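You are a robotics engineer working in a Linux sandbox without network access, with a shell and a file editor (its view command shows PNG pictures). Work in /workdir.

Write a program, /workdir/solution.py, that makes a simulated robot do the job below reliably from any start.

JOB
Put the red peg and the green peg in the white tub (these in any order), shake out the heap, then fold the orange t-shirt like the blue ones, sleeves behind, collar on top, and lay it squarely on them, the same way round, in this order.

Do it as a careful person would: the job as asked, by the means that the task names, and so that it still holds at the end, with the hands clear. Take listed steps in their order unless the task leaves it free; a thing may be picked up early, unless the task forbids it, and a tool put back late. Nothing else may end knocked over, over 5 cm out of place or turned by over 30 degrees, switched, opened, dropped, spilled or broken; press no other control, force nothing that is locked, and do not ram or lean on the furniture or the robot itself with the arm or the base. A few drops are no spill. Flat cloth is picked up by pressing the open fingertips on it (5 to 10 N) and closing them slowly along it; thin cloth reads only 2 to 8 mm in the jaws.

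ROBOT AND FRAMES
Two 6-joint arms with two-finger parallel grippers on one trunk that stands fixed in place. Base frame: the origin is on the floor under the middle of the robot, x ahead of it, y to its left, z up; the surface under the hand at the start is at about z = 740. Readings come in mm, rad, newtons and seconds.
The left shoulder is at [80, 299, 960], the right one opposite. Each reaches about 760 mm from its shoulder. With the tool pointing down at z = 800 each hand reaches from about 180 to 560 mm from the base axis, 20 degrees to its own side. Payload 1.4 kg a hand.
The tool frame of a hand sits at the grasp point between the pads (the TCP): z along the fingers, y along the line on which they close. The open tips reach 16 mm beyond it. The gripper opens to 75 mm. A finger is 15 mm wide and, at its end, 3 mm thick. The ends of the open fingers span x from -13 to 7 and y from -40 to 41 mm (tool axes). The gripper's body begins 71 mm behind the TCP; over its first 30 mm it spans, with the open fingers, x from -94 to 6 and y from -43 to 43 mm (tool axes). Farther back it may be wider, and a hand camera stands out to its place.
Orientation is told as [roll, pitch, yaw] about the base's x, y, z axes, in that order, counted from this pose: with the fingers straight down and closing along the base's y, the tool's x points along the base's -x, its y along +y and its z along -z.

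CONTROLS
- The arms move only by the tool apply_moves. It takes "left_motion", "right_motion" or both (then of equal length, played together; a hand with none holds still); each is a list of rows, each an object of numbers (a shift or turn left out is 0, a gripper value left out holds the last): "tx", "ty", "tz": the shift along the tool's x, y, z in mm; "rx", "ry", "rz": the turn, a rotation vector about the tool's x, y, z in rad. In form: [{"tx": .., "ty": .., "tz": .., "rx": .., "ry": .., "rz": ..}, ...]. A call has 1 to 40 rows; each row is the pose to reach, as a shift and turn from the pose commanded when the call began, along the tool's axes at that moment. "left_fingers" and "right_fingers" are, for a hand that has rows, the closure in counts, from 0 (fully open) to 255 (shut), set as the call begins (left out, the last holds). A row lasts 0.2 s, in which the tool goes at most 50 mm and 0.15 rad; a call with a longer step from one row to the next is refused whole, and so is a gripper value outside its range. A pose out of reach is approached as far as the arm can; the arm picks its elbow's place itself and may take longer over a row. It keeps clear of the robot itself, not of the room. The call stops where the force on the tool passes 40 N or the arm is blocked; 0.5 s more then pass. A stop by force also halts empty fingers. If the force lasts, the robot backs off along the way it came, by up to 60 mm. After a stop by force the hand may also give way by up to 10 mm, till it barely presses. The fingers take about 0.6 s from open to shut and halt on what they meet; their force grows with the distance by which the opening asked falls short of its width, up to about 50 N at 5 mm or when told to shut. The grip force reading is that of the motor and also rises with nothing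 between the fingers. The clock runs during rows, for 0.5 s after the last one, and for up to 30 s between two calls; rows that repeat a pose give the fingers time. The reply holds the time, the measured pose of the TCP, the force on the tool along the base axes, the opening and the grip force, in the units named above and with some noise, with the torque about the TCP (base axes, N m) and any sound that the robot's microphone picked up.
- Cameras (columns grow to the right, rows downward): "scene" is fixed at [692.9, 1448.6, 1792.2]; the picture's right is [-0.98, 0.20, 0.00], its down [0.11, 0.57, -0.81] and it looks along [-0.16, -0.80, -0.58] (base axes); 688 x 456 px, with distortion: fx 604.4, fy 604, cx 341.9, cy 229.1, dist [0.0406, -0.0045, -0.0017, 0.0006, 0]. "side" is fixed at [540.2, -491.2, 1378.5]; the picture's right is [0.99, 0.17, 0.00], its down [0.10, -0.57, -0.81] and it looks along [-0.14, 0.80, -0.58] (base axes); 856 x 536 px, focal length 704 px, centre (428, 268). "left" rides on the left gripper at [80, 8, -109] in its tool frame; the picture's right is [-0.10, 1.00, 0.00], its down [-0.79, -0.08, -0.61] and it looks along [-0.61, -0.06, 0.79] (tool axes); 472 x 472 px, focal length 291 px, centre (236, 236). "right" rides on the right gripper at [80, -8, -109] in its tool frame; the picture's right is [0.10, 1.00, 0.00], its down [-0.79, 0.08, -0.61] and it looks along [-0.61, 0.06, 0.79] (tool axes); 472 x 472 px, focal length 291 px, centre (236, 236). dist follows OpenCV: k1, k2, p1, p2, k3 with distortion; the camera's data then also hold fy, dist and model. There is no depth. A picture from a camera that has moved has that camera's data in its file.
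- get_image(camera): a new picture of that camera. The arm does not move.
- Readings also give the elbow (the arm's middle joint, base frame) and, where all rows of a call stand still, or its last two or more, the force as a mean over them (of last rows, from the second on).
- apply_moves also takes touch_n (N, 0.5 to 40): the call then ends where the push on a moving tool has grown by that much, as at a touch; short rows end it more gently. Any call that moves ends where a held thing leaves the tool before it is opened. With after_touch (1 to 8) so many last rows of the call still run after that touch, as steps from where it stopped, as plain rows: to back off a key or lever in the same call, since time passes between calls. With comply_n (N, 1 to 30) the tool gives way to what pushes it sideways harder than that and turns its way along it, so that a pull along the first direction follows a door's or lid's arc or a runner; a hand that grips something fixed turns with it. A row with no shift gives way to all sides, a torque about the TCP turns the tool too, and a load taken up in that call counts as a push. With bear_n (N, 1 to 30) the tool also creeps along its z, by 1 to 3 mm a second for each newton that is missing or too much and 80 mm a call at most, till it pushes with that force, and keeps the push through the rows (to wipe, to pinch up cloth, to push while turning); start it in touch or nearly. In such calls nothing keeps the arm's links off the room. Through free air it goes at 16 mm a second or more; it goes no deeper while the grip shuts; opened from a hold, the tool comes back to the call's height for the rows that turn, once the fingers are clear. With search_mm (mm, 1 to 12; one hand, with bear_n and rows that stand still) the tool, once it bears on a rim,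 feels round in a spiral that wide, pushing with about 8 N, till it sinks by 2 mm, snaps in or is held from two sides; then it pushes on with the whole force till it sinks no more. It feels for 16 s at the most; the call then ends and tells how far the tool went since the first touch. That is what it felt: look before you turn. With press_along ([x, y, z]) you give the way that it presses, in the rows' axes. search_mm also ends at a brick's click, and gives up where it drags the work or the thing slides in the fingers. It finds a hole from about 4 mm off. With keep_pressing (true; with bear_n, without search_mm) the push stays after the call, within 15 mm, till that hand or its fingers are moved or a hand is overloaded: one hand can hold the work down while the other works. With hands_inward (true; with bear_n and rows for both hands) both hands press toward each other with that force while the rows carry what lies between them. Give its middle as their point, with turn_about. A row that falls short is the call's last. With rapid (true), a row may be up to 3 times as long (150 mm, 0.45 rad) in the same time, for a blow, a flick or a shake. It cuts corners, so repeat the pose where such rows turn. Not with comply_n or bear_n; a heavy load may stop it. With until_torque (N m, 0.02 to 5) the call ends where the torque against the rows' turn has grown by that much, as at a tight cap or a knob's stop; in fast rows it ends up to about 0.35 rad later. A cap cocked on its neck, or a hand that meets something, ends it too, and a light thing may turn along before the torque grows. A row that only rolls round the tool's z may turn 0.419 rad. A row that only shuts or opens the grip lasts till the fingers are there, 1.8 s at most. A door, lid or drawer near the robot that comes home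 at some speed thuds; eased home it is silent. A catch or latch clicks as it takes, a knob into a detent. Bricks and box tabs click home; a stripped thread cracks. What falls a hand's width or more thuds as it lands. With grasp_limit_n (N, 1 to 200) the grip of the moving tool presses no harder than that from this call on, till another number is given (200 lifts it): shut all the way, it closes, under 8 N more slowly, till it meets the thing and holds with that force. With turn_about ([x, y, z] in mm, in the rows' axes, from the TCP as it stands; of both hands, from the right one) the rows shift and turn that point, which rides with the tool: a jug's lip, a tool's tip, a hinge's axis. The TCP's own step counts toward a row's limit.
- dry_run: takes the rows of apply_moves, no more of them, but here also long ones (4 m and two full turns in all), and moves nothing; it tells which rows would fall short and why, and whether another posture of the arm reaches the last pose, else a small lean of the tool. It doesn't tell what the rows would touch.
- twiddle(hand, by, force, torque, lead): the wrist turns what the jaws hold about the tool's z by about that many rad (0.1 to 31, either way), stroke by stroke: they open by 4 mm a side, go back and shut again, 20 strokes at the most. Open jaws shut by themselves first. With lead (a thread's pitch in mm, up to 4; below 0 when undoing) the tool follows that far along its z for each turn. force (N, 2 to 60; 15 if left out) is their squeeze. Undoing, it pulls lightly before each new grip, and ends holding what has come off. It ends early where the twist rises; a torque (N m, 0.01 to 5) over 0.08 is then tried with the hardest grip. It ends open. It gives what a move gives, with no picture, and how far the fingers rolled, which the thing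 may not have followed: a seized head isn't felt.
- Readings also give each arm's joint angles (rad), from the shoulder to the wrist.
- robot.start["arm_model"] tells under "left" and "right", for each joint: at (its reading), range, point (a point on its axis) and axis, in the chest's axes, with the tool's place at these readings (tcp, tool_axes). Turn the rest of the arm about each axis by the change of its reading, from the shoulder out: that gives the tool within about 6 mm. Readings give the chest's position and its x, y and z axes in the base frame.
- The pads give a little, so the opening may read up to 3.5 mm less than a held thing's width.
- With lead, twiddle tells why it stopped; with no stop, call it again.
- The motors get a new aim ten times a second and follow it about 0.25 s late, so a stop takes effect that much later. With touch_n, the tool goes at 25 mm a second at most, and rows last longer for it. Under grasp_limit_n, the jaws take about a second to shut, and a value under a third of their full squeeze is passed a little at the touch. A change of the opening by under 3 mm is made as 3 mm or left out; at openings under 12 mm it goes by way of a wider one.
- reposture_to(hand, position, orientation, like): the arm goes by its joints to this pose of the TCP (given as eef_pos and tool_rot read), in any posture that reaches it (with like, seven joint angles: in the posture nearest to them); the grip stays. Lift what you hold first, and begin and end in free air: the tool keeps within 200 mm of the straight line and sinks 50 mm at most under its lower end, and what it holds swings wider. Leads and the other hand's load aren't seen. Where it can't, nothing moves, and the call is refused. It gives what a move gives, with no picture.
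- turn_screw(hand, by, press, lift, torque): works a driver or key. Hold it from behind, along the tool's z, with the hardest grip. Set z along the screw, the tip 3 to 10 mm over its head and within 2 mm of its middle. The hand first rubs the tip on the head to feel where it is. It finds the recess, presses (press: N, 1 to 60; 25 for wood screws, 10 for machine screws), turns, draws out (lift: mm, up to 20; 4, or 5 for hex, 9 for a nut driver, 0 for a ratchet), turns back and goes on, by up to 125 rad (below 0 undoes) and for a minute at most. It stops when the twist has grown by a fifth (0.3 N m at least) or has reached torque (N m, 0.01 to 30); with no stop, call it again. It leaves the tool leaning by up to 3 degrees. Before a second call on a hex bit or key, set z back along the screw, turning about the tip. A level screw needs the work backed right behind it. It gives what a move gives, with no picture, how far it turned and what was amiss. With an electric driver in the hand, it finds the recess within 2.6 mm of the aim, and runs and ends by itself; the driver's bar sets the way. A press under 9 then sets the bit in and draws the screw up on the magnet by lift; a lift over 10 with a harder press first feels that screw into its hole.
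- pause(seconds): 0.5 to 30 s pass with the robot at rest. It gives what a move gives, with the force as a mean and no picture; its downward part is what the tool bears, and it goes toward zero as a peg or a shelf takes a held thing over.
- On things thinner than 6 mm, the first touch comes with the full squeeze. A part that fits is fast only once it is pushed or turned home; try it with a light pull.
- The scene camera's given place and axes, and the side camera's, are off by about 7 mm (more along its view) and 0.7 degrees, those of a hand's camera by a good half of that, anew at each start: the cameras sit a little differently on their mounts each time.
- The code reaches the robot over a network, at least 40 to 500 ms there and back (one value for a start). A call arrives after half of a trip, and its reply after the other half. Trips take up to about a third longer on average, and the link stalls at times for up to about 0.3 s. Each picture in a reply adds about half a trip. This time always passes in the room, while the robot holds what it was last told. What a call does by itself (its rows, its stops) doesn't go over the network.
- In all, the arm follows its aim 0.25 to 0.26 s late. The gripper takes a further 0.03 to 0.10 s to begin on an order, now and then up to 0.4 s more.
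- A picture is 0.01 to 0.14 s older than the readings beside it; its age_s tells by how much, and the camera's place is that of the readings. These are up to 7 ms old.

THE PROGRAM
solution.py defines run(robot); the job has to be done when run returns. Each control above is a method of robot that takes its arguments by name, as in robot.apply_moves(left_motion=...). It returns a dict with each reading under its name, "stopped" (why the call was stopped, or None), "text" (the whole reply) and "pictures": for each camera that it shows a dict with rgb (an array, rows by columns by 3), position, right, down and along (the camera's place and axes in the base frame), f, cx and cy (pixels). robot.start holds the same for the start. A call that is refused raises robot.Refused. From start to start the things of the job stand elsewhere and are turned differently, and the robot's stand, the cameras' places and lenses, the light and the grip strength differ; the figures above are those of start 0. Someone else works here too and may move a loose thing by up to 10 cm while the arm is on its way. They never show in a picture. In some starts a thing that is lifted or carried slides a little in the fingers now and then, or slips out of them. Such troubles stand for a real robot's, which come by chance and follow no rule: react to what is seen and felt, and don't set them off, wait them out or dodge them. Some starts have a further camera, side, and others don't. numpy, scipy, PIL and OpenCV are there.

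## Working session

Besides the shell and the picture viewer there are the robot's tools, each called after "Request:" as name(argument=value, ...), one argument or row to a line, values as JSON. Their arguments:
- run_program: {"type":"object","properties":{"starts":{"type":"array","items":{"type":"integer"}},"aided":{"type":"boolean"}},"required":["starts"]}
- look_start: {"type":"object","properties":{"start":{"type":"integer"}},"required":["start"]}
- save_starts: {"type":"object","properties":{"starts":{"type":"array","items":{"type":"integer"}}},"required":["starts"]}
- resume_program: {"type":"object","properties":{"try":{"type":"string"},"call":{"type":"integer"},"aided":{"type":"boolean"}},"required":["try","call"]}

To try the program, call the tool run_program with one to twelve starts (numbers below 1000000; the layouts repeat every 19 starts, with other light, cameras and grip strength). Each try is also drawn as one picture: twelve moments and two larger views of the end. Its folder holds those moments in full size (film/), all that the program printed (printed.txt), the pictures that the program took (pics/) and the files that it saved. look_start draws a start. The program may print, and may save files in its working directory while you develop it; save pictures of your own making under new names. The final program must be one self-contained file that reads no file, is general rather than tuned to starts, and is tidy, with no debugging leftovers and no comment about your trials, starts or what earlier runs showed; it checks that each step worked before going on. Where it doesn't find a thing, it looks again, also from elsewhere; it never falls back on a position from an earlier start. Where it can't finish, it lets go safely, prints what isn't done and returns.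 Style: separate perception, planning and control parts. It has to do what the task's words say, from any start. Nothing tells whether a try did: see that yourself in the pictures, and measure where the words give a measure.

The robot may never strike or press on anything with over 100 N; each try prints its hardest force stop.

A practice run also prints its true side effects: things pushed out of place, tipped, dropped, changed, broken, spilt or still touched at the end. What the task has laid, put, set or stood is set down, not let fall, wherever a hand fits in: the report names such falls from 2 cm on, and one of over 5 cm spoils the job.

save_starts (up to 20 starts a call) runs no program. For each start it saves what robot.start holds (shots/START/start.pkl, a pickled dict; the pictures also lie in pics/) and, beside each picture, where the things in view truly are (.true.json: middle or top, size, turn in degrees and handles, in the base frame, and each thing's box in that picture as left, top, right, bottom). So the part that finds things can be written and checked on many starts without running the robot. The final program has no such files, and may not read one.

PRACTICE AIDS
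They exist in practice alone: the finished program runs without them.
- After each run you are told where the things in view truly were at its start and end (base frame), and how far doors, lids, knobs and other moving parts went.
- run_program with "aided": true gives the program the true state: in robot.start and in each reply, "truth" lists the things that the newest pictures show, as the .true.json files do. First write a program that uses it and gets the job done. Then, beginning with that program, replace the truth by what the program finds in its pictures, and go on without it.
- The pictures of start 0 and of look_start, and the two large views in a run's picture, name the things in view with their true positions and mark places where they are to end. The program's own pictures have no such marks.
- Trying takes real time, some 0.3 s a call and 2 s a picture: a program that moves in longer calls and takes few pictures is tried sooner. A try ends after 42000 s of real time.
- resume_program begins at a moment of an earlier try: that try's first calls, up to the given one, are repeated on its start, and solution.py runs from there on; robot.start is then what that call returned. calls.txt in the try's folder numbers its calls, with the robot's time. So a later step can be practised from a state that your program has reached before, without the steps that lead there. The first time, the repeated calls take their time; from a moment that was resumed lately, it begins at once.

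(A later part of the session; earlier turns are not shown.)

```bash
cd /workdir && cat src/r_rig.py src/s_job.py
```

```text
# ---------------------------------------------------------------- control: the robot
JOINT_STIFFNESS = vec(80e3, 80e3, 80e3, 10e3, 10e3, 10e3)
JOINT_STICKING = vec(0.0035, 0.009, 0.008, 0.006, 0.007, 0.006)
JOINT_BIAS = vec(0.0, 0.004, -0.002, 0.0, 0.0, 0.0)


class Rig:
    """Plays paths and takes pictures, keeping track of what each arm was last told."""

    def __init__(self, robot):
        self.robot = robot
        self.reading = robot.start
        self.models = {hand: ArmModel(hand) for hand in HANDS}
        self.lead = {hand: np.zeros(6) for hand in HANDS}
        self.aim, self.told, self.things, self.unsure = {}, {}, {}, set()
        self.lose_track(HANDS)

    def joints(self, hand):
        return np.delete(self.reading[f"{hand}_joint angles"], 2)

    def tip(self, hand):
        return self.models[hand].pose(self.joints(hand))[0]

    def aimed_tip(self, hand):
        return self.models[hand].pose(self.aim[hand])[0]

    def jaw(self, hand):
        return heading_of(self.models[hand].pose(self.aim[hand])[1][:, 1])

    def width(self, hand):
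        return self.reading[f"{hand}_width"]

    def force(self, hand):
        return vec(*self.reading[f"{hand}_force"])

    def path(self):
        return Path(self.models, self.aim)

    def try_plan(self, goals, holding=False):
        return plan(self.models, self.aim, goals, holding, tuple(self.things.values()))

    def plan(self, goals, holding=False):
        steps, _ = self.try_plan(goals, holding)
        if steps is None:
            raise Trouble("a place is out of reach")
        return steps

    def orders(self, hand, path):
        """The joint angles to ask for: ahead of the path by what friction and the pressing take."""
        rows, lead = path.rows[hand], self.lead[hand]
        orders = [self.told[hand]]
        for index in range(1, len(rows)):
            lead[:] = np.clip(lead + 2 * (rows[index] - rows[index - 1]), -JOINT_STICKING, JOINT_STICKING)
            order = rows[index] + lead + JOINT_BIAS
            if index in path.presses[hand]:
                order -= path.presses[hand][index] * self.models[hand].slopes(rows[index])[:, 2] / JOINT_STIFFNESS
            orders.append(np.clip(order, JOINT_LOW, JOINT_HIGH))
        return np.array(orders)

    def play(self, path, openings=None, **options):
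        """Plays a path, setting the openings (mm) as it begins."""
        openings = openings or {}
        hands = [hand for hand, rows in path.rows.items() if hand in openings or np.ptp(rows, axis=0).max() > 1e-6]
        orders = {hand: self.orders(hand, path) for hand in hands}
        for first in range(0, len(path.rows["left"]) - 1 if hands else 0, 40):
            order = dict(options)
            for hand in hands:
                q = orders[hand][first:first + 41]
                tcp, axes = forward(hand, q)
                steps = np.c_[(tcp[1:] - tcp[0]) @ axes[0], rotvec_of(axes[0].T @ axes[1:])]
                order[f"{hand}_motion"] = [dict(zip(("tx", "ty", "tz", "rx", "ry", "rz"), row)) for row in steps.tolist()]
                if hand in openings:
                    order[f"{hand}_fingers"] = round(255 * (1 - min(openings[hand] / FULL_OPENING, 1)))
                if row_load(hand, q) > 1:
                    order["rapid"] = True
            try:
                self.reading = self.robot.apply_moves(**order)
            except self.robot.Refused as refusal:
                raise Trouble(f"a move was refused: {refusal}") from refusal
            stopped = self.reading["stopped"]
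            if stopped or "short by" in self.reading["text"]:
                self.lose_track(hands)
                raise Trouble(stopped or "a move fell short")
            self.aim.update({hand: path.rows[hand][first:first + 41][-1] for hand in hands})
            self.told.update({hand: orders[hand][first:first + 41][-1] for hand in hands})

    def lose_track(self, hands):
        for hand in hands:
            self.aim[hand] = self.told[hand] = self.joints(hand)
        self.unsure.update(hands)

    def settle(self, hands=HANDS):
        """In free air, gives an arm its aim anew as an absolute pose where a stop has left it in doubt."""
        for hand in sorted(self.unsure.intersection(hands)):
            tcp, axes = forward(hand, self.told[hand])
            angles = Rotation.from_matrix(axes @ TOOL_DOWN).as_euler("xyz")
            try:
                self.reading = self.robot.reposture_to(hand=hand, position=tcp.tolist(), orientation=angles.tolist(),
                                                       like=np.insert(self.told[hand], 2, 0).tolist())
                self.unsure.discard(hand)
            except self.robot.Refused:
                self.lose_track([hand])

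    def travel(self, steps, openings=None, speed=QUICK):
        self.play(self.path().travel(steps, speed), openings)
        self.settle(steps)

    def moved(self, hand, q, shift):
        """A posture like q, with the fingertips shifted."""
        tip, axes = self.models[hand].pose(q)
        exact = self.models[hand].joints(tip + shift, axes)
        return exact[None] if joint_room(exact) > 0.02 else self.path().bent(hand, q[None], tip + shift)

    def shifted(self, shifts):
        return {hand: self.moved(hand, self.aim[hand], shift) for hand, shift in shifts.items()}

    def backed_off(self, steps, height):
        """The first of the postures, raised: along leaning fingers, or in another way where that leaves no room."""
        def room(choice):
            both = {**self.aim, **{hand: q[0] for hand, q in zip(steps, choice)}}
            gaps = [room_gap(hand, both[hand]) for hand in steps] + [true_gap(self.models, both["left"], both["right"])]
            return np.minimum(gaps, 3).sum()

        choices = []
        for hand, q in steps.items():
            back = UP - self.models[hand].pose(q[0])[1][:, 2]
            ways = back / max(back[2], 1), UP, vec(0.25, 0, 1), vec(-0.25, 0, 1), vec(0, 0.3 * SIDE[hand], 1)
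            choices.append([self.moved(hand, q[0], way * height) for way in ways])
        return dict(zip(steps, max(itertools.product(*choices), key=room)))

    def grip(self, openings, rows=1, newtons=0.0, **options):
        self.play(self.path().press(openings, newtons, rows), openings, **options)

    def look(self, camera):
        picture = self.robot.get_image(camera=camera)["pictures"][camera]
        if camera not in HANDS:
            view = View(camera, picture)
        else:
            view = self.models[camera].view(picture, self.joints(camera))
            if self.models[camera].hidden is not None:
                view.hidden = self.models[camera].hidden_at(self.width(camera))
        for hand in HANDS:
            if hand != camera:
                view.hide(*hull_spheres(hand, self.joints(hand) + self.models[hand].offsets))
        return view


# ---------------------------------------------------------------- control: looking around, and the pegs
OVERVIEW = vec(0.8, -0.44, 1.48, 1.4, 1.9, -1.9)
CALIBRATION_POSTURES = np.array([[0.35, 0.24, 1.44, 1.46, 1.57, 0.0], [0.54, -0.02, 2.19, 0.57, 1.72, 0.34],
                                 [0.23, 0.02, 1.25, 1.48, 1.28, 0.46], [0.39, 0.06, 1.17, 1.44, 1.47, -0.19],
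                                 [0.4, 0.39, 1.28, 1.47, 1.57, -1.17], [0.55, -0.1, 1.37, 1.42, 1.75, -0.71],
                                 OVERVIEW])
OPEN = {hand: FULL_OPENING for hand in HANDS}


class Lookout:
    """Moves the hand cameras to where they see."""

    def __init__(self, rig):
        self.rig, self.first_views = rig, []

    def calibrate(self):
        rig, views = self.rig, self.first_views
        views += [rig.models[hand].view(rig.robot.start["pictures"][hand], rig.joints(hand)) for hand in HANDS]
        for postures_seen in (CALIBRATION_POSTURES, CALIBRATION_POSTURES - vec(0.15, 0, 0, 0, 0, 0)):
            for q in postures_seen:
                rig.play(rig.path().travel({hand: [q] for hand in HANDS}).wait(1), OPEN)
                rig.settle()
                views += [rig.look(hand) for hand in HANDS]
            if Calibration(rig.models, views).run() > 0.8:
                break

    def overview(self, hands=HANDS):
        self.rig.travel({hand: [OVERVIEW] for hand in hands})
        return [self.rig.look(hand) for hand in hands]

    def look_at(self, hand, place, distance):
        offset = CAMERA_PLACE[hand] + distance * vec(-0.29, 0, 0.957) - TIP
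        goal = Goal(over(place, 0), natural_jaw(hand, place), 1.5, offset=offset)
        self.rig.travel(self.rig.plan({hand: [goal]}))
        return self.rig.look(hand)

    def search(self, finder, what, hand, distance, hint=None):
        """Looks from one place after another until a finder's thing shows, and shows again from straight above.

        Returns the thing and that last view."""
        def guesses():
            if hint is not None:
                yield hint
            for views in (lambda: self.first_views, lambda: self.overview(), lambda: [self.rig.look("scene")]):
                found = finder(views())
                if found is not None:
                    yield found.middle
            yield from (vec(x, y * SIDE[hand]) for x in (480, 380) for y in (380, 240, 480, 100))

        for place in guesses():
            for _ in range(2):
                view = self.look_at(hand, place, distance)
                found = finder([view])
                if found is None or np.linalg.norm(found.middle - place) < 70:
                    break
                place = found.middle
            if found is not None:
                return found, view
        raise Trouble(f"the {what} was not found")


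class PegWork:
    """Sets the pegs down side by side in the tub."""

    HAND = "left"
    HOVER_Z, GRASP_Z = TABLE_Z + 85, TABLE_Z + 4
    OPENING, SLOT = 42.0, 14.0

    def __init__(self, rig, lookout):
        self.rig, self.lookout, self.tub = rig, lookout, None

    def stow(self, colour):
        """One look, and one try where needed. Returns whether the peg was seen in the tub."""
        tub, view = self.lookout.search(find_tub, "tub", self.HAND, 330, self.tub)
        self.tub = tub.middle
        inside = {name: peg for name in ("red", "green") for peg in [find_peg([view], name)]
                  if peg is not None and np.linalg.norm(peg.middle - self.tub) < TUB_RADIUS - 8}
        if colour in inside:
            return True
        finder = functools.partial(find_peg, colour=colour)
        self.pick(colour, finder([view]) or self.lookout.search(finder, f"{colour} peg", self.HAND, 330)[0])
        self.place(next(iter(inside.values()), None))
        return False

    def pick(self, colour, peg):
        rig, hand = self.rig, self.HAND
        for _ in range(4):
            jaw = peg.heading + np.pi / 2
            steps = rig.plan({hand: [Goal((*peg.middle, z), jaw, 0.6, sway=0.17) for z in (self.HOVER_Z, self.GRASP_Z)]})
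            rig.travel(steps, {hand: self.OPENING})
            before, peg = peg, find_peg([rig.look(hand)], colour)
            if peg is None:
                raise Trouble(f"the {colour} peg is no longer there")
            if np.linalg.norm(peg.middle - before.middle) < 8 and abs(np.sin(peg.heading - before.heading)) < 0.2:
                break
        down = rig.path().bent(hand, steps[hand][1:], vec(*peg.middle, self.GRASP_Z))
        rig.play(rig.path().through({hand: down}, GENTLE))
        self.level_with(self.GRASP_Z)
        rig.grip({hand: 0}, rows=5, grasp_limit_n=20)
        if not 6 < rig.width(hand) < 32:
            rig.grip({hand: self.OPENING})
            raise Trouble(f"the {colour} peg was missed")
        rig.play(rig.path().through(rig.shifted({hand: 80 * UP}), STEADY))

    def place(self, neighbour):
        rig, hand = self.rig, self.HAND
        jaw = natural_jaw(hand, self.tub)
        if neighbour is not None:
            jaw = neighbour.heading + np.pi / 2
            jaw += np.pi * (toward(jaw) @ (neighbour.middle - self.tub) > 0)
        self.tub = self.lookout.search(find_tub, "tub", hand, 300, self.tub)[0].middle
        slot = self.tub + self.SLOT * toward(jaw)
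        rest = self.GRASP_Z + TUB_FLOOR
        steps = rig.plan({hand: [Goal((*slot, z), jaw, 0.6, sway=0.17) for z in (self.HOVER_Z, rest)]})
        rig.play(rig.path().travel(steps, STEADY).wait(1).through(part_of(steps, 1), GENTLE))
        self.level_with(rest)
        rig.grip({hand: rig.width(hand) + 12}, grasp_limit_n=200)
        rig.play(rig.path().through(part_of(steps, 0, 1), GENTLE))

    def level_with(self, z):
        """Makes up for the soft joints where they have left the fingertips too high."""
        high = self.rig.tip(self.HAND)[2] - z
        if high > 2:
            self.rig.play(self.rig.path().through(self.rig.shifted({self.HAND: -min(high, 7) * UP}), GENTLE))
```

```bash
cd /workdir && cat src/t_shirt.py dev/spy.py dev/e5.py dev/build.sh
```

```text
# ---------------------------------------------------------------- control: the t-shirt
class ClothHands:
    """Pinches cloth up and lets it go."""

    HOVER, CREEP_FROM, CREEP = 75.0, 20.0, 55.0
    PRESS, EMPTY = 6.0, 1.6

    def __init__(self, rig):
        self.rig = rig

    def pinch(self, steps, opening=PINCH_OPENING):
        """Pinches in the first of the postures."""
        rig = self.rig
        down = part_of(steps, 0, 1)
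        path = rig.path().travel(rig.backed_off(down, self.HOVER))
        path.through(rig.backed_off(down, self.CREEP_FROM), 150, ease=False).through(down, self.CREEP, ease=False)
        rig.play(path.press(down, self.PRESS / 2, 1).press(down, self.PRESS, 1), dict.fromkeys(down, opening))
        path = rig.path().press(down, self.PRESS + 0.5, 4).through(rig.backed_off(down, 15), GENTLE)
        rig.play(path, dict.fromkeys(down, 0))
        self.check_hold(down)

    def holds(self, hand):
        return self.EMPTY < self.rig.width(hand) < 32

    def check_hold(self, hands):
        if not all(self.holds(hand) for hand in hands):
            raise Trouble("the cloth is not between the fingers")

    def release(self, hands, shift=(0, 0)):
        """Opens the fingers, takes them up and away, and returns to where the cameras see the table."""
        rig = self.rig
        path = rig.path().wait(2).through(rig.shifted({hand: vec(*shift, 12) for hand in hands}), GENTLE, ease=False)
        path.through(rig.backed_off({hand: path.rows[hand][-1:] for hand in hands}, 60), STEADY, ease=False)
        rig.play(path.travel({hand: [OVERVIEW] for hand in hands}), dict.fromkeys(hands, PINCH_OPENING))
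        rig.settle(hands)

    @staticmethod
    def shake(path, steps):
        """Goes up through the first two postures, then jerks between the second and the third."""
        path.through(part_of(steps, 0, 2), 380)
        for index in (2, 1, 2, 1):
            path.through(part_of(steps, index, index + 1), 2000, ease=False)
        return path


class ShirtWork:
    """Opens the heap out front down, folds it, and lays it on the pile."""

    INSETS = PINCH_INSET + 13.0 * np.arange(5)

    def __init__(self, rig, lookout, lane, pile):
        self.rig, self.lookout, self.lane, self.pile = rig, lookout, lane, pile
        self.hands, self.shapes = ClothHands(rig), FoldedShapes()

    def survey(self):
        return Cloth(self.lookout.overview())

    def best_plan(self, options):
        """Of some options (goals, extra cost, label), the postures and label of the cheapest that is in reach."""
        planned = [(*self.rig.try_plan(goals), extra, label) for goals, extra, label in options]
        steps, _, _, label = min(planned, key=lambda entry: entry[1] + entry[2])
        return steps, label

    def reachable(self, hand, tip, least):
        """A pinch as near to a corner as the hand can get."""
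        goals = [pinch_goal(tip, inset) for inset in self.INSETS if inset >= least]
        return next((goal for goal in goals if self.rig.try_plan({hand: [goal]})[0]), goals[-1])

    def open_out(self):
        """Shakes and lays the shirt until it lies flat and front down. Returns how it then lies."""
        laid, guesses = False, 0
        for _ in range(TUNE["rounds"]):
            cloth = self.survey()
            layout = self.shapes.fit(cloth)
            frame = align(cloth, layout)
            if cloth.print_place is None and lies_flat(cloth, frame):
                return cloth, frame
            guesses = guesses + 1 if layout.misfit >= 0.25 else 0
            try:
                if not laid or cloth.area < 42e3 or guesses > 2:
                    guesses = 0
                    self.shake_out(cloth)
                else:
                    self.lay_again(cloth, layout)
                laid = True
            except Trouble:
                self.put_down()
        raise Trouble("the t-shirt did not come to lie flat")

    def shake_out(self, cloth):
        """One hand lifts the shirt by a corner and shakes it; the other then takes what hung lowest."""
        rig = self.rig
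        for tip, _ in cloth.corners() + [(cloth.farthest_from(vec(900, self.lane)), 1)]:
            steps, holder = self.best_plan([({hand: [pinch_goal(tip, PINCH_INSET, 1.0)]}, 0, hand) for hand in HANDS])
            if steps:
                break
        else:
            raise Trouble("the t-shirt is out of reach")
        self.hands.pinch(steps)
        steps = rig.plan({holder: trail_goals(holder, tip, self.lane)})
        path = self.hands.shake(rig.path(), steps)
        rig.play(path.through(part_of(steps, 3, 4), 330).through(part_of(steps, 4), 330))
        taker, held = OTHER[holder], rig.tip(holder)[:2]
        tip = Cloth([rig.look(taker)]).farthest_from(held + (0, 150 * SIDE[holder]))
        self.hands.pinch(rig.plan({taker: [pinch_goal(tip, PINCH_INSET - 4)]}))
        grips = {hand: Grip(Spot(rig.tip(hand)[:2], rig.jaw(hand)), None) for hand in HANDS}
        spread = Spread(grips, self.lane)
        self.lay(spread, rig.plan({hand: spread.lifting(hand) for hand in HANDS}, holding=True))

    def lay_again(self, cloth, layout):
        for grips, inset in itertools.product(grip_choices(cloth, layout)[:6], self.INSETS[:4]):
            spread = Spread(grips, self.lane)
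            steps, _ = self.rig.try_plan({hand: [self.reachable(hand, grips[hand].tip, inset)] + spread.lifting(hand)
                                          for hand in HANDS})
            if steps:
                self.hands.pinch(steps)
                return self.lay(spread, part_of(steps, 1))
        return self.shake_out(cloth)

    def lay(self, spread, lifting):
        rig = self.rig
        rig.play(self.hands.shake(rig.path(), lifting))
        self.hands.check_hold(HANDS)
        spread.span = min(spread.span, rig.tip("left")[1] - rig.tip("right")[1] + 5)
        steps = rig.plan({hand: spread.laying(hand) for hand in HANDS}, holding=True)
        rig.play(rig.path().through(part_of(steps, 0, 1), 350).through(part_of(steps, 1), 330))
        self.hands.release(HANDS)

    def fold(self, tips, line, landing, draw=0.0):
        """Both hands take two corners over a fold line."""
        for insets in sorted(itertools.product(self.INSETS, self.INSETS[:2]), key=lambda pair: pair[0] + 3 * pair[1]):
            tracks = [fold_goals(tip, inset, line, landing, draw) for tip, inset in zip(tips, insets)]
            steps, _ = self.best_plan([(dict(zip(hands, tracks)), 0, None) for hands in (HANDS, HANDS[::-1])])
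            if steps:
                break
        else:
            raise Trouble("a fold is out of reach")
        self.hands.pinch(steps)
        path = self.rig.path()
        if draw:
            path.through(part_of(steps, 1, 2), 160).wait(1)
        self.rig.play(path.through(part_of(steps, -2), 150))
        self.hands.release(HANDS, -20 * toward(line.heading))

    def fold_side(self, cloth, frame, side, half_width, draw=0.0):
        u, v = (frame.local(cloth.outline) * (side, 1)).T
        tips = [cloth.tip_at(cloth.outline[score.argmax()]) for score in (u - 0.3 * np.abs(v - 60), u + v)]
        line = Spot(frame.place((side * half_width, 0)), heading_of(side * frame.axes[:, 0]))
        self.fold(tips, line, 16, draw)

    def fold_hem(self, cloth, strip):
        u, v = strip.local(cloth.places).T
        apart = strip.size[0] / 2 - 26
        outward = strip.collar_heading + np.pi
        tips = [Spot(strip.place((at, v[np.abs(u - at) < 6].max())), outward) for at in (apart, -apart)]
        self.fold(tips, Spot(strip.place((0, TUNE["hem"])), outward), 28)

    def fold_up(self, cloth, frame):
        near = -int(np.sign(frame.axes[0, 0]))
        half_width = self.pile.size[0] / 2 + TUNE["half"]
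        self.fold_side(cloth, frame, near, half_width, TUNE["draw"])
        cloth = self.survey()
        frame = align(cloth, Frame(frame.place((near * TUNE["draw"], 0)), frame.angle), near)
        self.fold_side(cloth, frame, -near, half_width)
        cloth = self.survey()
        strip = Box(cloth, frame.angle - np.pi / 2)
        self.fold_hem(cloth, strip)
        cloth = self.survey()
        return cloth, Box(cloth, strip.collar_heading)

    def stack(self, cloth, packet):
        rig, hand = self.rig, "right"
        u, v = packet.local(cloth.places).T
        tip = Spot(packet.place((0, v[np.abs(u) < 8].max())), packet.collar_heading + np.pi)
        steps = rig.plan({hand: [pinch_goal(tip, TUNE["bite"], 0.2)] + carry_goals(packet, tip, self.pile)})
        self.hands.pinch(steps, 2 * TUNE["bite"] + 26)
        rig.play(rig.path().through(part_of(steps, 1, 4), 160))
        rig.look("left"); rig.look("scene")
        self.hands.check_hold([hand])
        rig.play(rig.path().through(part_of(steps, 4), 130))
        self.hands.release([hand], -22 * toward(self.pile.collar_heading))

    def put_down(self):
        """Lowers whatever the hands still hold onto the table, and lets go."""
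        rig = self.rig
        high = [hand for hand in HANDS if self.hands.holds(hand) and rig.tip(hand)[2] > TABLE_Z + 70]
        if high:
            points = {hand: over((TRAIL_X, self.lane + 140 * SIDE[hand]), 60) for hand in high}
            goals = {hand: [Goal(point, rig.jaw(hand), 1.6, sway=0.5)] for hand, point in points.items()}
            idle = {hand: [OVERVIEW] for hand in HANDS if hand not in high}
            if idle:
                rig.travel(idle)
            rig.travel(rig.plan(goals), speed=STEADY)
        self.hands.release([hand for hand in HANDS if np.abs(rig.aim[hand] - OVERVIEW).max() > 0.05] or HANDS)


TUNE=dict(span=5,end=10,tilt=0.75,rounds=7,hem=8,half=0,draw=46,bite=14)
def fmt(x):
    if isinstance(x,Box): return 'Box(%s %s %d over %.0f fill %.2f)'%(x.origin.round(),x.size.round(),np.degrees(wrap(x.collar_heading)),x.overhang,x.filled)
    if isinstance(x,Layout): return 'Lay(%s %d m%.2f)'%(x.origin.round(),np.degrees(wrap(x.angle)),x.misfit)
    if isinstance(x,Frame): return 'Frame(%s %d)'%(x.origin.round(),np.degrees(wrap(x.angle)))
    if isinstance(x,Cloth): return 'Cloth(%d%s)'%(x.area/100,'' if x.print_place is None else ' sun')
    if isinstance(x,Spot): return 'Spot(%s %d)'%(x.middle.round(),np.degrees(wrap(x.heading)))
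    if isinstance(x,Spread): return 'Spread(%d y%d %s)'%(x.span,x.centre,[round(v) for v in x.leads.values()])
    if isinstance(x,(list,tuple)): return '['+' '.join(map(fmt,x))+']'
    if isinstance(x,dict): return '{'+','.join(k[0] for k in x)+'}'
    if isinstance(x,float): return '%.1f'%x
    return str(x)[:30]
def spy(tap,rig):
    def wrapm(cls,name,after=None,quiet=False):
        fn=getattr(cls,name)
        def w(self,*a,**k):
            if not quiet: tap.note(name,*map(fmt,a))
            try: r=fn(self,*a,**k)
            except Trouble as t:
                if not getattr(t,'noted',0): tap.note('TROUBLE',name,t,rig.width('left'),rig.width('right')); t.noted=1
                raise
            if after: after(r,*a)
            return r
        setattr(cls,name,w)
    def keys():
        t=[t for t in tap.truth or [] if 'orange' in t['name']]
        return t[0] if t else None
    def pinched(r,steps,*a):
        o=[]
        for h,q in steps.items():
            p,ax=rig.models[h].pose(q[0]); o.append((h[0],p[:2].round().astype(int).tolist(),'jaw',round(np.degrees(heading_of(ax[:,1]))),'w',rig.width(h)))
            tap.keep('pinch',(h,p,ax[:,1],cnt[0]))
        tap.note('  pinched',*o)
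    cnt=[0]; sv=ShirtWork.survey
    def survey(self,*a):
        cnt[0]+=1; tap.keep('tag','s%d'%cnt[0]); c=sv(self,*a); tap.keep('tag','x%d'%cnt[0]); k=keys()
        tap.note('S%d'%cnt[0],fmt(c),(k['lies_open'],k['top_z']) if k else ''); return c
    ShirtWork.survey=survey
    for n in ('shake_out','lay_again','lay','fold_side','fold_hem','stack','put_down','restack'):
        if hasattr(ShirtWork,n): wrapm(ShirtWork,n)
    wrapm(ClothHands,'pinch',pinched,True); wrapm(PegWork,'stow',None,True)
def run(robot):
    tap=Tap(robot); rig=Rig(tap); look=Lookout(rig); pegs=PegWork(rig,look); n=start_no(); spy(tap,rig)
    TUNE.update(span=(-10,20)[n%2],bite=(10,20)[n//2%2],tilt=(0.75,0.25,0.5)[n//4%3]); tap.note(TUNE)
    try:
        look.calibrate(); keep_models(tap,rig)
        for colour in ('red','green'):
            for k in range(3):
                try:
                    if pegs.stow(colour): tap.note(colour,'in'); break
                except Trouble as t:
                    rig.play(rig.path().through(rig.shifted({'left':70*UP}),STEADY),grasp_limit_n=200)
        tap.keep('tag','pile'); pile=look.search(find_pile,'pile','right',500)[0]; tap.note(fmt(pile))
        rig.things={'pile':(pile.middle,155),'tub':(pegs.tub,80)}
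        edge=max(pile.place(pile.size/2*c)[1] for c in ((1,1),(1,-1),(-1,1),(-1,-1)))
        lane=max(0,edge+250); tap.note('lane',round(lane),pegs.tub)
        w=ShirtWork(rig,look,lane,pile)
        w.stack(*w.fold_up(*w.open_out()))
        tap.keep('tag','end'); v=look.look_at('right',pile.middle,480); tap.note('END',fmt(Box(Cloth([v],z=PILE_Z+10),pile.collar_heading)))
    except Exception:
        tap.note(traceback.format_exc()[-700:]); print('EXC')
#!/bin/sh
cd /workdir; cat src/*.py dev/tap.py "$@" > solution.py; python3 -m py_compile solution.py
```

```bash
cd /workdir && cat dev/tap.py dev/c1.py dev/v4.py dev/v5.py dev/fake.py dev/ed.py; ls runs | tail -40; cat runs/008_start20/notes.txt; ls runs/008_start20
```

```text
import pickle, time as _time, traceback, os
class Tap:
    """dev only: logs every call"""
    def __init__(s, robot):
        s._r=robot; s.start=robot.start; s.Refused=robot.Refused; s.f=open('log2.pkl','wb'); s.t=open('notes.txt','w'); s.n=0; s.clock=robot.start['clock']; s.t0=_time.time(); s.truth=robot.start.get('truth')
        s.put('start',{},robot.start)
    def put(s,name,kw,r):
        r=dict(r); r['pictures']={c:{k:v for k,v in p.items() if k!='rgb'} for c,p in (r.get('pictures') or {}).items()}
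        pickle.dump((name,kw,r,_time.time()-s.t0,_time.process_time()),s.f); s.f.flush()
    def note(s,*a):
        with np.printoptions(precision=2,suppress=True,linewidth=200):
            print('[%d %.0fs %.0fm]'%(s.n,s.clock,(_time.time()-s.t0)/60),*a,file=s.t,flush=True)
    def keep(s,tag,obj):
        pickle.dump(('keep',{'tag':tag},{'obj':obj},_time.time()-s.t0,_time.process_time()),s.f); s.f.flush()
    def __getattr__(s,name):
        fn=getattr(s._r,name)
        def call(**kw):
            s.n+=1
            try: r=fn(**kw)
            except s.Refused as e:
                s.put(name,kw,{'refused':str(e)}); s.note('REFUSED',name,str(e)[:200]); raise
            s.clock=r.get('clock',s.clock); s.truth=r.get('truth') or s.truth
            if r.get('stopped'): s.note('STOP',r['stopped'])
            for line in r['text'].split('\n'):
                if 'short by' in line and name!='dry_run': s.note(line[:250])
            s.put(name,kw,r); return r
        return call
def keep_models(tap,rig): tap.keep('models',{h:dict(m.__dict__) for h,m in rig.models.items()})
def start_no(): return int(os.getcwd().split('start')[-1].split('_')[0])
import glob,pickle,json,sys,os,time
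for f in sorted(glob.glob('/workdir/src/*.py')): exec(compile(open(f).read(),f,'exec'))
sys.path.insert(0,'/workdir/dev');from mont import mont
np.set_printoptions(precision=2,suppress=True,linewidth=200,legacy='1.25')
class Run:
    def __init__(s,name):
        s.name=name;s.dir=f'/workdir/runs/{name}';s.log=[];s.kept={};s.pics=[];s.calls=[]
        f=open(s.dir+'/log2.pkl','rb')
        while True:
            try: s.log.append(pickle.load(f))
            except Exception: break
        files={c:sorted(glob.glob(f'{s.dir}/pics/*_{c}.png')) for c in ('left','right','scene','side')}
        s.models={h:ArmModel(h) for h in HANDS};state=None;tag=None
        for name,kw,r,t,cpu in s.log:
            if name=='keep':
                s.kept.setdefault(kw['tag'],[]).append(r['obj']); tag=r['obj'] if kw['tag']=='tag' else tag
                if kw['tag']=='models':
                    for h in HANDS: s.models[h].__dict__.update(r['obj'][h])
                continue
            s.calls.append((name,kw,r,t,cpu))
            if 'left_eef_pos' in r: state=r
            for c,p in r.get('pictures',{}).items():
                s.pics.append(dict(p,cam=c,file=files[c].pop(0) if files[c] else None,state=state,truth=r.get('truth'),call=len(s.calls)-1,tag=tag))
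    def view(s,p):
        p=dict(p,rgb=cv2.imread(p['file'])[...,::-1].copy());c=p['cam']
        if c not in HANDS: return View(c,p)
        v=s.models[c].view(p,np.delete(p['state'][c+'_joint angles'],2))
        v.hidden=s.models[c].hidden_at(p['state'][c+'_width']);o=OTHER[c]
        v.hide(*hull_spheres(o,np.delete(p['state'][o+'_joint angles'],2)+s.models[o].offsets))
        return v
def runs(prefix): return [Run(os.path.basename(d)) for d in sorted(glob.glob(f'/workdir/runs/{prefix}_start*'),key=lambda d:int(d.split('start')[-1].split('_')[0]))]
def save(im,name='a'): cv2.imwrite(f'/workdir/view/{name}.png',im)
import sys
_mm=__name__;__name__='x';exec(open('/workdir/dev/v3.py').read())
F=FoldedShapes()
def panel(r,ps,g,fit=True):
    c=Cloth([r.view(p) for p in ps]);lay=F.fit(c);k=int(ps[0]['tag'][1:])
    V=[r.view(p) for p in ps[:2]];im=ortho(r,ps[0],g);im2=ortho(r,ps[1],g);m=V[0].sample(V[0].hidden,g.points,1)>0.1;im[m]=im2[m]
    if fit and lay.misfit<0.4: 
        P=lay.place(np.vstack([np.linspace(a,b,12) for a,b in zip(PATTERN,np.roll(PATTERN,-1,0))]));b=lay.beyond(P);P=P-2*np.minimum(b,0)[:,None]*toward(lay.crease.heading)
        cv2.polylines(im,[g.to_pixels(P).astype(np.int32)],True,(0,255,0) if lay.misfit<0.25 else (0,120,0),1,cv2.LINE_AA)
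    for h,p,j,n in r.kept.get('pinch',[]):
        if n==k: cv2.line(im,g.to_pixels(p-22*j).astype(int).tolist(),g.to_pixels(p+22*j).astype(int).tolist(),(255,255,0) if h=='left' else (255,0,0),2)
    return im,f'{r.name[9:]} s{k} m{lay.misfit:.2f} a{c.area/100:.0f}'
if _mm=='__main__':
    g=Grid((170,770),(-290,310),2.4,745);ims=[];lab=[];cols=8
    for n in sys.argv[2:]:
        r=Run(sys.argv[1]+'_start'+n);S=states(r,'s')[1:]
        for ps in S:
            a,b=panel(r,ps,g);ims.append(a);lab.append(b)
    save(mont(ims,cols,245,245,lab))
import sys
__name__='x';exec(open('/workdir/dev/v4.py').read())
ims=[];lab=[]
for n in sys.argv[2:]:
    r=Run(sys.argv[1]+'_start'+n);S=states(r,'s')
    for ps in S[-4:]:
        c=Cloth([r.view(p) for p in ps]);m=(c.outline.max(0)+c.outline.min(0))/2;R=max(150,np.ptp(c.outline,axis=0).max()/2+15)
        a,b=panel(r,ps,Grid((m[0]-R,m[0]+R),(m[1]-R,m[1]+R),R/165,747),False);ims.append(a);lab.append(b)
    x=[p for p in r.pics if p['tag']=='x'+S[-1][0]['tag'][1:] and p['cam']=='scene']
    if x:
        v=r.view(x[-1]);u,w=v.project(vec(*x[-1]['state']['right_eef_pos'])-(0,0,100)).astype(int);ims.append(v.rgb[max(w-55,0):w+55,u-55:u+55,::-1]);lab.append('')
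    else: ims.append(ims[-1]*0);lab.append('')
    e=[p for p in r.pics if p['tag']=='end']
    if e:
        m=Cloth([r.view(e[-1])],z=795).middle;ims.append(ortho(r,e[-1],Grid((m[0]-170,m[0]+170),(m[1]-170,m[1]+170),1,790),False));lab.append('end')
    else: ims.append(ims[-1]*0);lab.append('')
save(mont(ims,6,330,330,lab))
# kinematic fake robot with a crude shirt: flat pattern that is folded by reflection / re-laid
import sys,os,pickle,time
os.makedirs('/tmp/f_start%s'%sys.argv[1],exist_ok=True);os.chdir('/tmp/f_start%s'%sys.argv[1])
exec(open('/workdir/dev/c1.py').read())
ref=Run('005_start0');N=int(sys.argv[1]);rng=np.random.default_rng(N)
exec(compile(open('/workdir/solution.py').read(),'/workdir/solution.py','exec'))
class Fake:
    class Refused(Exception): pass
    def __init__(s):
        s.start=pickle.load(open(f'/workdir/shots/0/start.pkl','rb')); s.r=dict(s.start); s.q={h:np.delete(s.r[h+'_joint angles'],2) for h in HANDS}; s.t=0
        s.g=Grid((100,920),(-700,520),2,745); s.uv=PATTERN_GRID.to_table(pixels_of(PATTERN_MASK)); s.P=(s.uv-PATTERN_MIDDLE)*0.4@flat_turn(rng.uniform(0,6.3)).T+(580,rng.uniform(-50,50)); s.sun=False; s.lays=0
        s.pile=Frame(vec(rng.uniform(455,505),rng.uniform(-430,-330)),np.radians(rng.uniform(-25,30)+90)); s.truth=None; s.held={}; s.top=0; s.gap=99
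    def tip(s,h): return ArmModel(h).pose(s.q[h])[0]
    def let_go(s):
        now={h:s.tip(h)[:2] for h in s.held}
        if len(now)==2 and s.top>400:
            s.lays+=1; y=np.mean([p[1] for p in now.values()])
            if s.lays==1:
                s.P=Frame(vec(200,y),-np.pi/2).place(s.uv); s.P[:,0]=295+np.abs(s.P[:,0]-295); s.sun=N%2==0
            else:
                left=now['left'][0]<now['right'][0]; a=np.radians(175 if left else 5)+rng.normal()*0.04; s.sun=s.lays==2 and N%3==0
                s.P=(s.uv-PATTERN_MIDDLE)@flat_turn(a).T+(445+rng.normal()*6,y+(60 if left else -60))
        elif len(now)==2:
            d=unit(sum(s.held[h]-now[h] for h in now)); m=np.mean([s.held[h]+now[h] for h in now],0)/2-13*d
            if d[0]<-.7: s.P=s.P+46*d; m=m+23*d
            b=(s.P-m)@d; s.P=s.P-2*np.maximum(b,0)[:,None]*d
        elif now: s.P=s.pile.place(np.mgrid[-90:90:2,-110:110:2].reshape(2,-1).T)
        s.held={}; s.top=0
    def apply_moves(s,**kw):
        if any(kw.get(h+'_fingers',255)<255 for h in s.held): s.let_go()
        QQ={h:s.q[h][None] for h in HANDS}
        for h in HANDS:
            if h+'_motion' not in kw: continue
            if kw.get(h+'_fingers')==255: s.held[h]=s.tip(h)[:2]
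            p,R=forward(h,s.q[h]); n=len(kw[h+'_motion']); Q=[s.q[h]]
            for row in kw[h+'_motion']:
                v=list(row.values()); q=inverse(h,p+R@v[:3],R@turn(v[3:])); assert joint_room(q)>-1e-6,q; Q.append(q)
            assert row_load(h,np.array(Q))<=(3.05 if kw.get('rapid') else 1.02),row_load(h,np.array(Q))
            if room_gap(h,np.array(Q)).min()<0: print('ROOM',round(s.t),room_gap(h,np.array(Q)).min())
            s.q[h]=q; s.r[h+'_joint angles']=np.insert(q,2,0); QQ[h]=np.array(Q)
            if h in s.held: s.top=max(s.top,s.tip(h)[2]-740)
            if h+'_fingers' in kw: s.r[h+'_width']=max(4,75-75*kw[h+'_fingers']/255)
        if arm_gap(QQ['left'],QQ['right']).min()<0: print('ARMS',round(s.t),arm_gap(QQ['left'],QQ['right']).min())
        s.t+=n*.2+.8; s.r['clock']=s.t
        if len(sys.argv)>2: print('move',n,[k for k in kw if 'motion' not in k],[s.tip(h).round().astype(int).tolist() for h in HANDS])
        s.r['stopped']=None; return dict(s.r,pictures={})
    def reposture_to(s,**kw): return dict(s.r,pictures={})
    def get_image(s,camera):
        s.t+=.4;p=dict(s.start['pictures'][camera])
        if camera in HANDS:
            pos,ax=ArmModel(camera).camera_pose(s.q[camera]); p.update(position=pos,right=ax[0],down=ax[1],along=ax[2])
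        v=View(camera,p);H,W=v.rgb.shape[:2];px=np.dstack(np.meshgrid(np.arange(W),np.arange(H)));im=np.zeros((H,W,3),np.uint8)+np.uint8((160,135,108))
        def paint(m,z,c):
            uv=s.g.to_pixels(v.on_level(px,z)).astype(np.float32); im[cv2.remap(m.astype(np.uint8),uv[...,0],uv[...,1],cv2.INTER_NEAREST)>0]=c
        def dots(P):
            m=np.zeros(s.g.shape,bool);k=s.g.to_pixels(P).round().astype(int);m[k[:,1],k[:,0]]=1;return shrink(grow(m,2),2)
        paint(s.g.fill(s.pile.place([(-88,106),(88,106),(88,-92),(54,-106),(0,-94),(-54,-106),(-88,-92)])),776,(70,120,190))
        on=s.P[:,1].mean()<-280
        paint(dots(s.P),792 if on else 745,(200,100,62))
        if s.sun: paint(dots(s.P[np.linalg.norm(s.uv-PRINT_PLACE,axis=1)<25]),745,(230,210,70))
        if on: paint(dots(s.P[np.linalg.norm(s.P-s.pile.place((0,65)),axis=1)<25]),792,(230,210,70))
        p['rgb']=im; return dict(stopped=None,text='',pictures={camera:p},truth=s.truth)
def cal(self):
    for h in HANDS: self.rig.models[h].hidden=ref.models[h].hidden
    self.first_views+=self.overview()
def stow(s,c): s.tub=vec(520,400); return True
Lookout.calibrate=cal; PegWork.stow=stow
t=time.time();run(Fake());print(open('notes.txt').read()[-int(os.environ.get('L',2500)):],round(time.time()-t))
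def sub(f,*pairs):
    p='/workdir/'+f;s=open(p).read()
    for a,b in zip(pairs[::2],pairs[1::2]):
        assert s.count(a)==1,(f,s.count(a),a)
        s=s.replace(a,b)
    open(p,'w').write(s)
def between(f,a,b,new):
    p='/workdir/'+f;s=open(p).read();i=s.index(a);j=s.index(b,i+1) if b else len(s)
    open(p,'w').write(s[:i]+new+s[j:])
004_start2
004_start3
004_start4
004_start5
004_start6
004_start8
004_start9
005_start0
005_start1
005_start2
005_start3
005_start4
005_start5
006_start6
006_start7
006_start8
007_start0
007_start1
007_start10
007_start11
007_start2
007_start3
007_start4
007_start5
007_start6
007_start7
007_start8
007_start9
008_start12
008_start13
008_start14
008_start15
008_start16
008_start17
008_start18
008_start19
008_start20
008_start21
008_start22
008_start23
[0 0s 0m] {'span': -10, 'end': 10, 'tilt': 0.5, 'rounds': 7, 'hem': 8, 'half': 0, 'draw': 46, 'bite': 10}
[38 46s 2m] red in
[51 61s 2m] green in
[53 65s 2m] Box([ 487. -390.] [177. 210.] -25 over 4 fill 0.95)
[53 65s 2m] lane 0 [516. 430.]
[56 69s 2m] S1 Cloth(275) (0.2, 833.0)
[56 69s 2m] shake_out Cloth(275)
[58 74s 3m]   pinched ('r', [501, -19], 'jaw', 141, 'w', 2.7)
[62 86s 8m]   pinched ('l', [455, 186], 'jaw', 82, 'w', 2.9)
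[62 86s 8m] lay Spread(490 y0 [0, 0]) {l,r}
[67 97s 12m] S2 Cloth(795) (0.55, 777.0)
[67 97s 12m] lay_again Cloth(795) Lay([ 479. -135.] 48 m0.08)
[69 104s 13m]   pinched ('l', [302, 236], 'jaw', 122, 'w', 3.6) ('r', [540, 94], 'jaw', 167, 'w', 2.7)
[69 104s 13m] lay Spread(288 y7 [0, 48]) {l,r}
[74 118s 19m] S3 Cloth(1217) (0.83, 778.0)
[74 118s 19m] lay_again Cloth(1217) Lay([ 459. -236.] 10 m0.15)
[76 126s 20m] TROUBLE pinch the cloth is not between the fingers 2.5 0.0
[76 126s 20m] put_down
[79 131s 21m] S4 Cloth(1222) (0.83, 777.0)
[79 131s 21m] lay_again Cloth(1222) Lay([ 436. -243.] 5 m0.14)
[81 138s 22m]   pinched ('l', [243, 142], 'jaw', 114, 'w', 2.9) ('r', [237, -144], 'jaw', 46, 'w', 2.7)
[81 138s 22m] lay Spread(324 y22 [0, 17]) {l,r}
[86 151s 25m] S5 Cloth(1292) (0.87, 775.0)
[86 151s 25m] fold_side Cloth(1292) Frame([ 456. -205.] 3) -1 88.5 46
[88 158s 26m]   pinched ('r', [236, -89], 'jaw', 48, 'w', 3.1) ('l', [290, 163], 'jaw', 3, 'w', 4.1)
[92 168s 29m] S6 Cloth(857) (0.58, 784.0)
[92 168s 29m] fold_side Cloth(857) Frame([ 370. -229.] 3) 1 88.5
[94 176s 30m]   pinched ('r', [598, -97], 'jaw', -8, 'w', 2.2) ('l', [477, 192], 'jaw', 4, 'w', 2.3)
[98 184s 32m] S7 Cloth(559) (0.39, 779.0)
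[98 184s 32m] fold_hem Cloth(559) Box([391. -14.] [147. 419.] -81 over 8 fill 0.91)
[100 194s 33m]   pinched ('r', [412, 175], 'jaw', 19, 'w', 3.2) ('l', [315, 178], 'jaw', -48, 'w', 4.3)
[104 203s 36m] S8 Cloth(310) (0.22, 801.0)
[104 203s 36m] stack Cloth(310) Box([ 430. -141.] [177. 206.] -96 over 12 fill 0.85)
[106 210s 38m]   pinched ('r', [441, -47], 'jaw', 83, 'w', 4.3)
[113 227s 43m] END Box([ 493. -392.] [181. 212.] -26 over 9 fill 0.86)
calls.txt
film
film.png
log2.pkl
notes.txt
pics
printed.txt
solution.py
```

```bash
cd /workdir && python3 dev/v5.py 008 14 15 20 23
```

```text
(no output)
```

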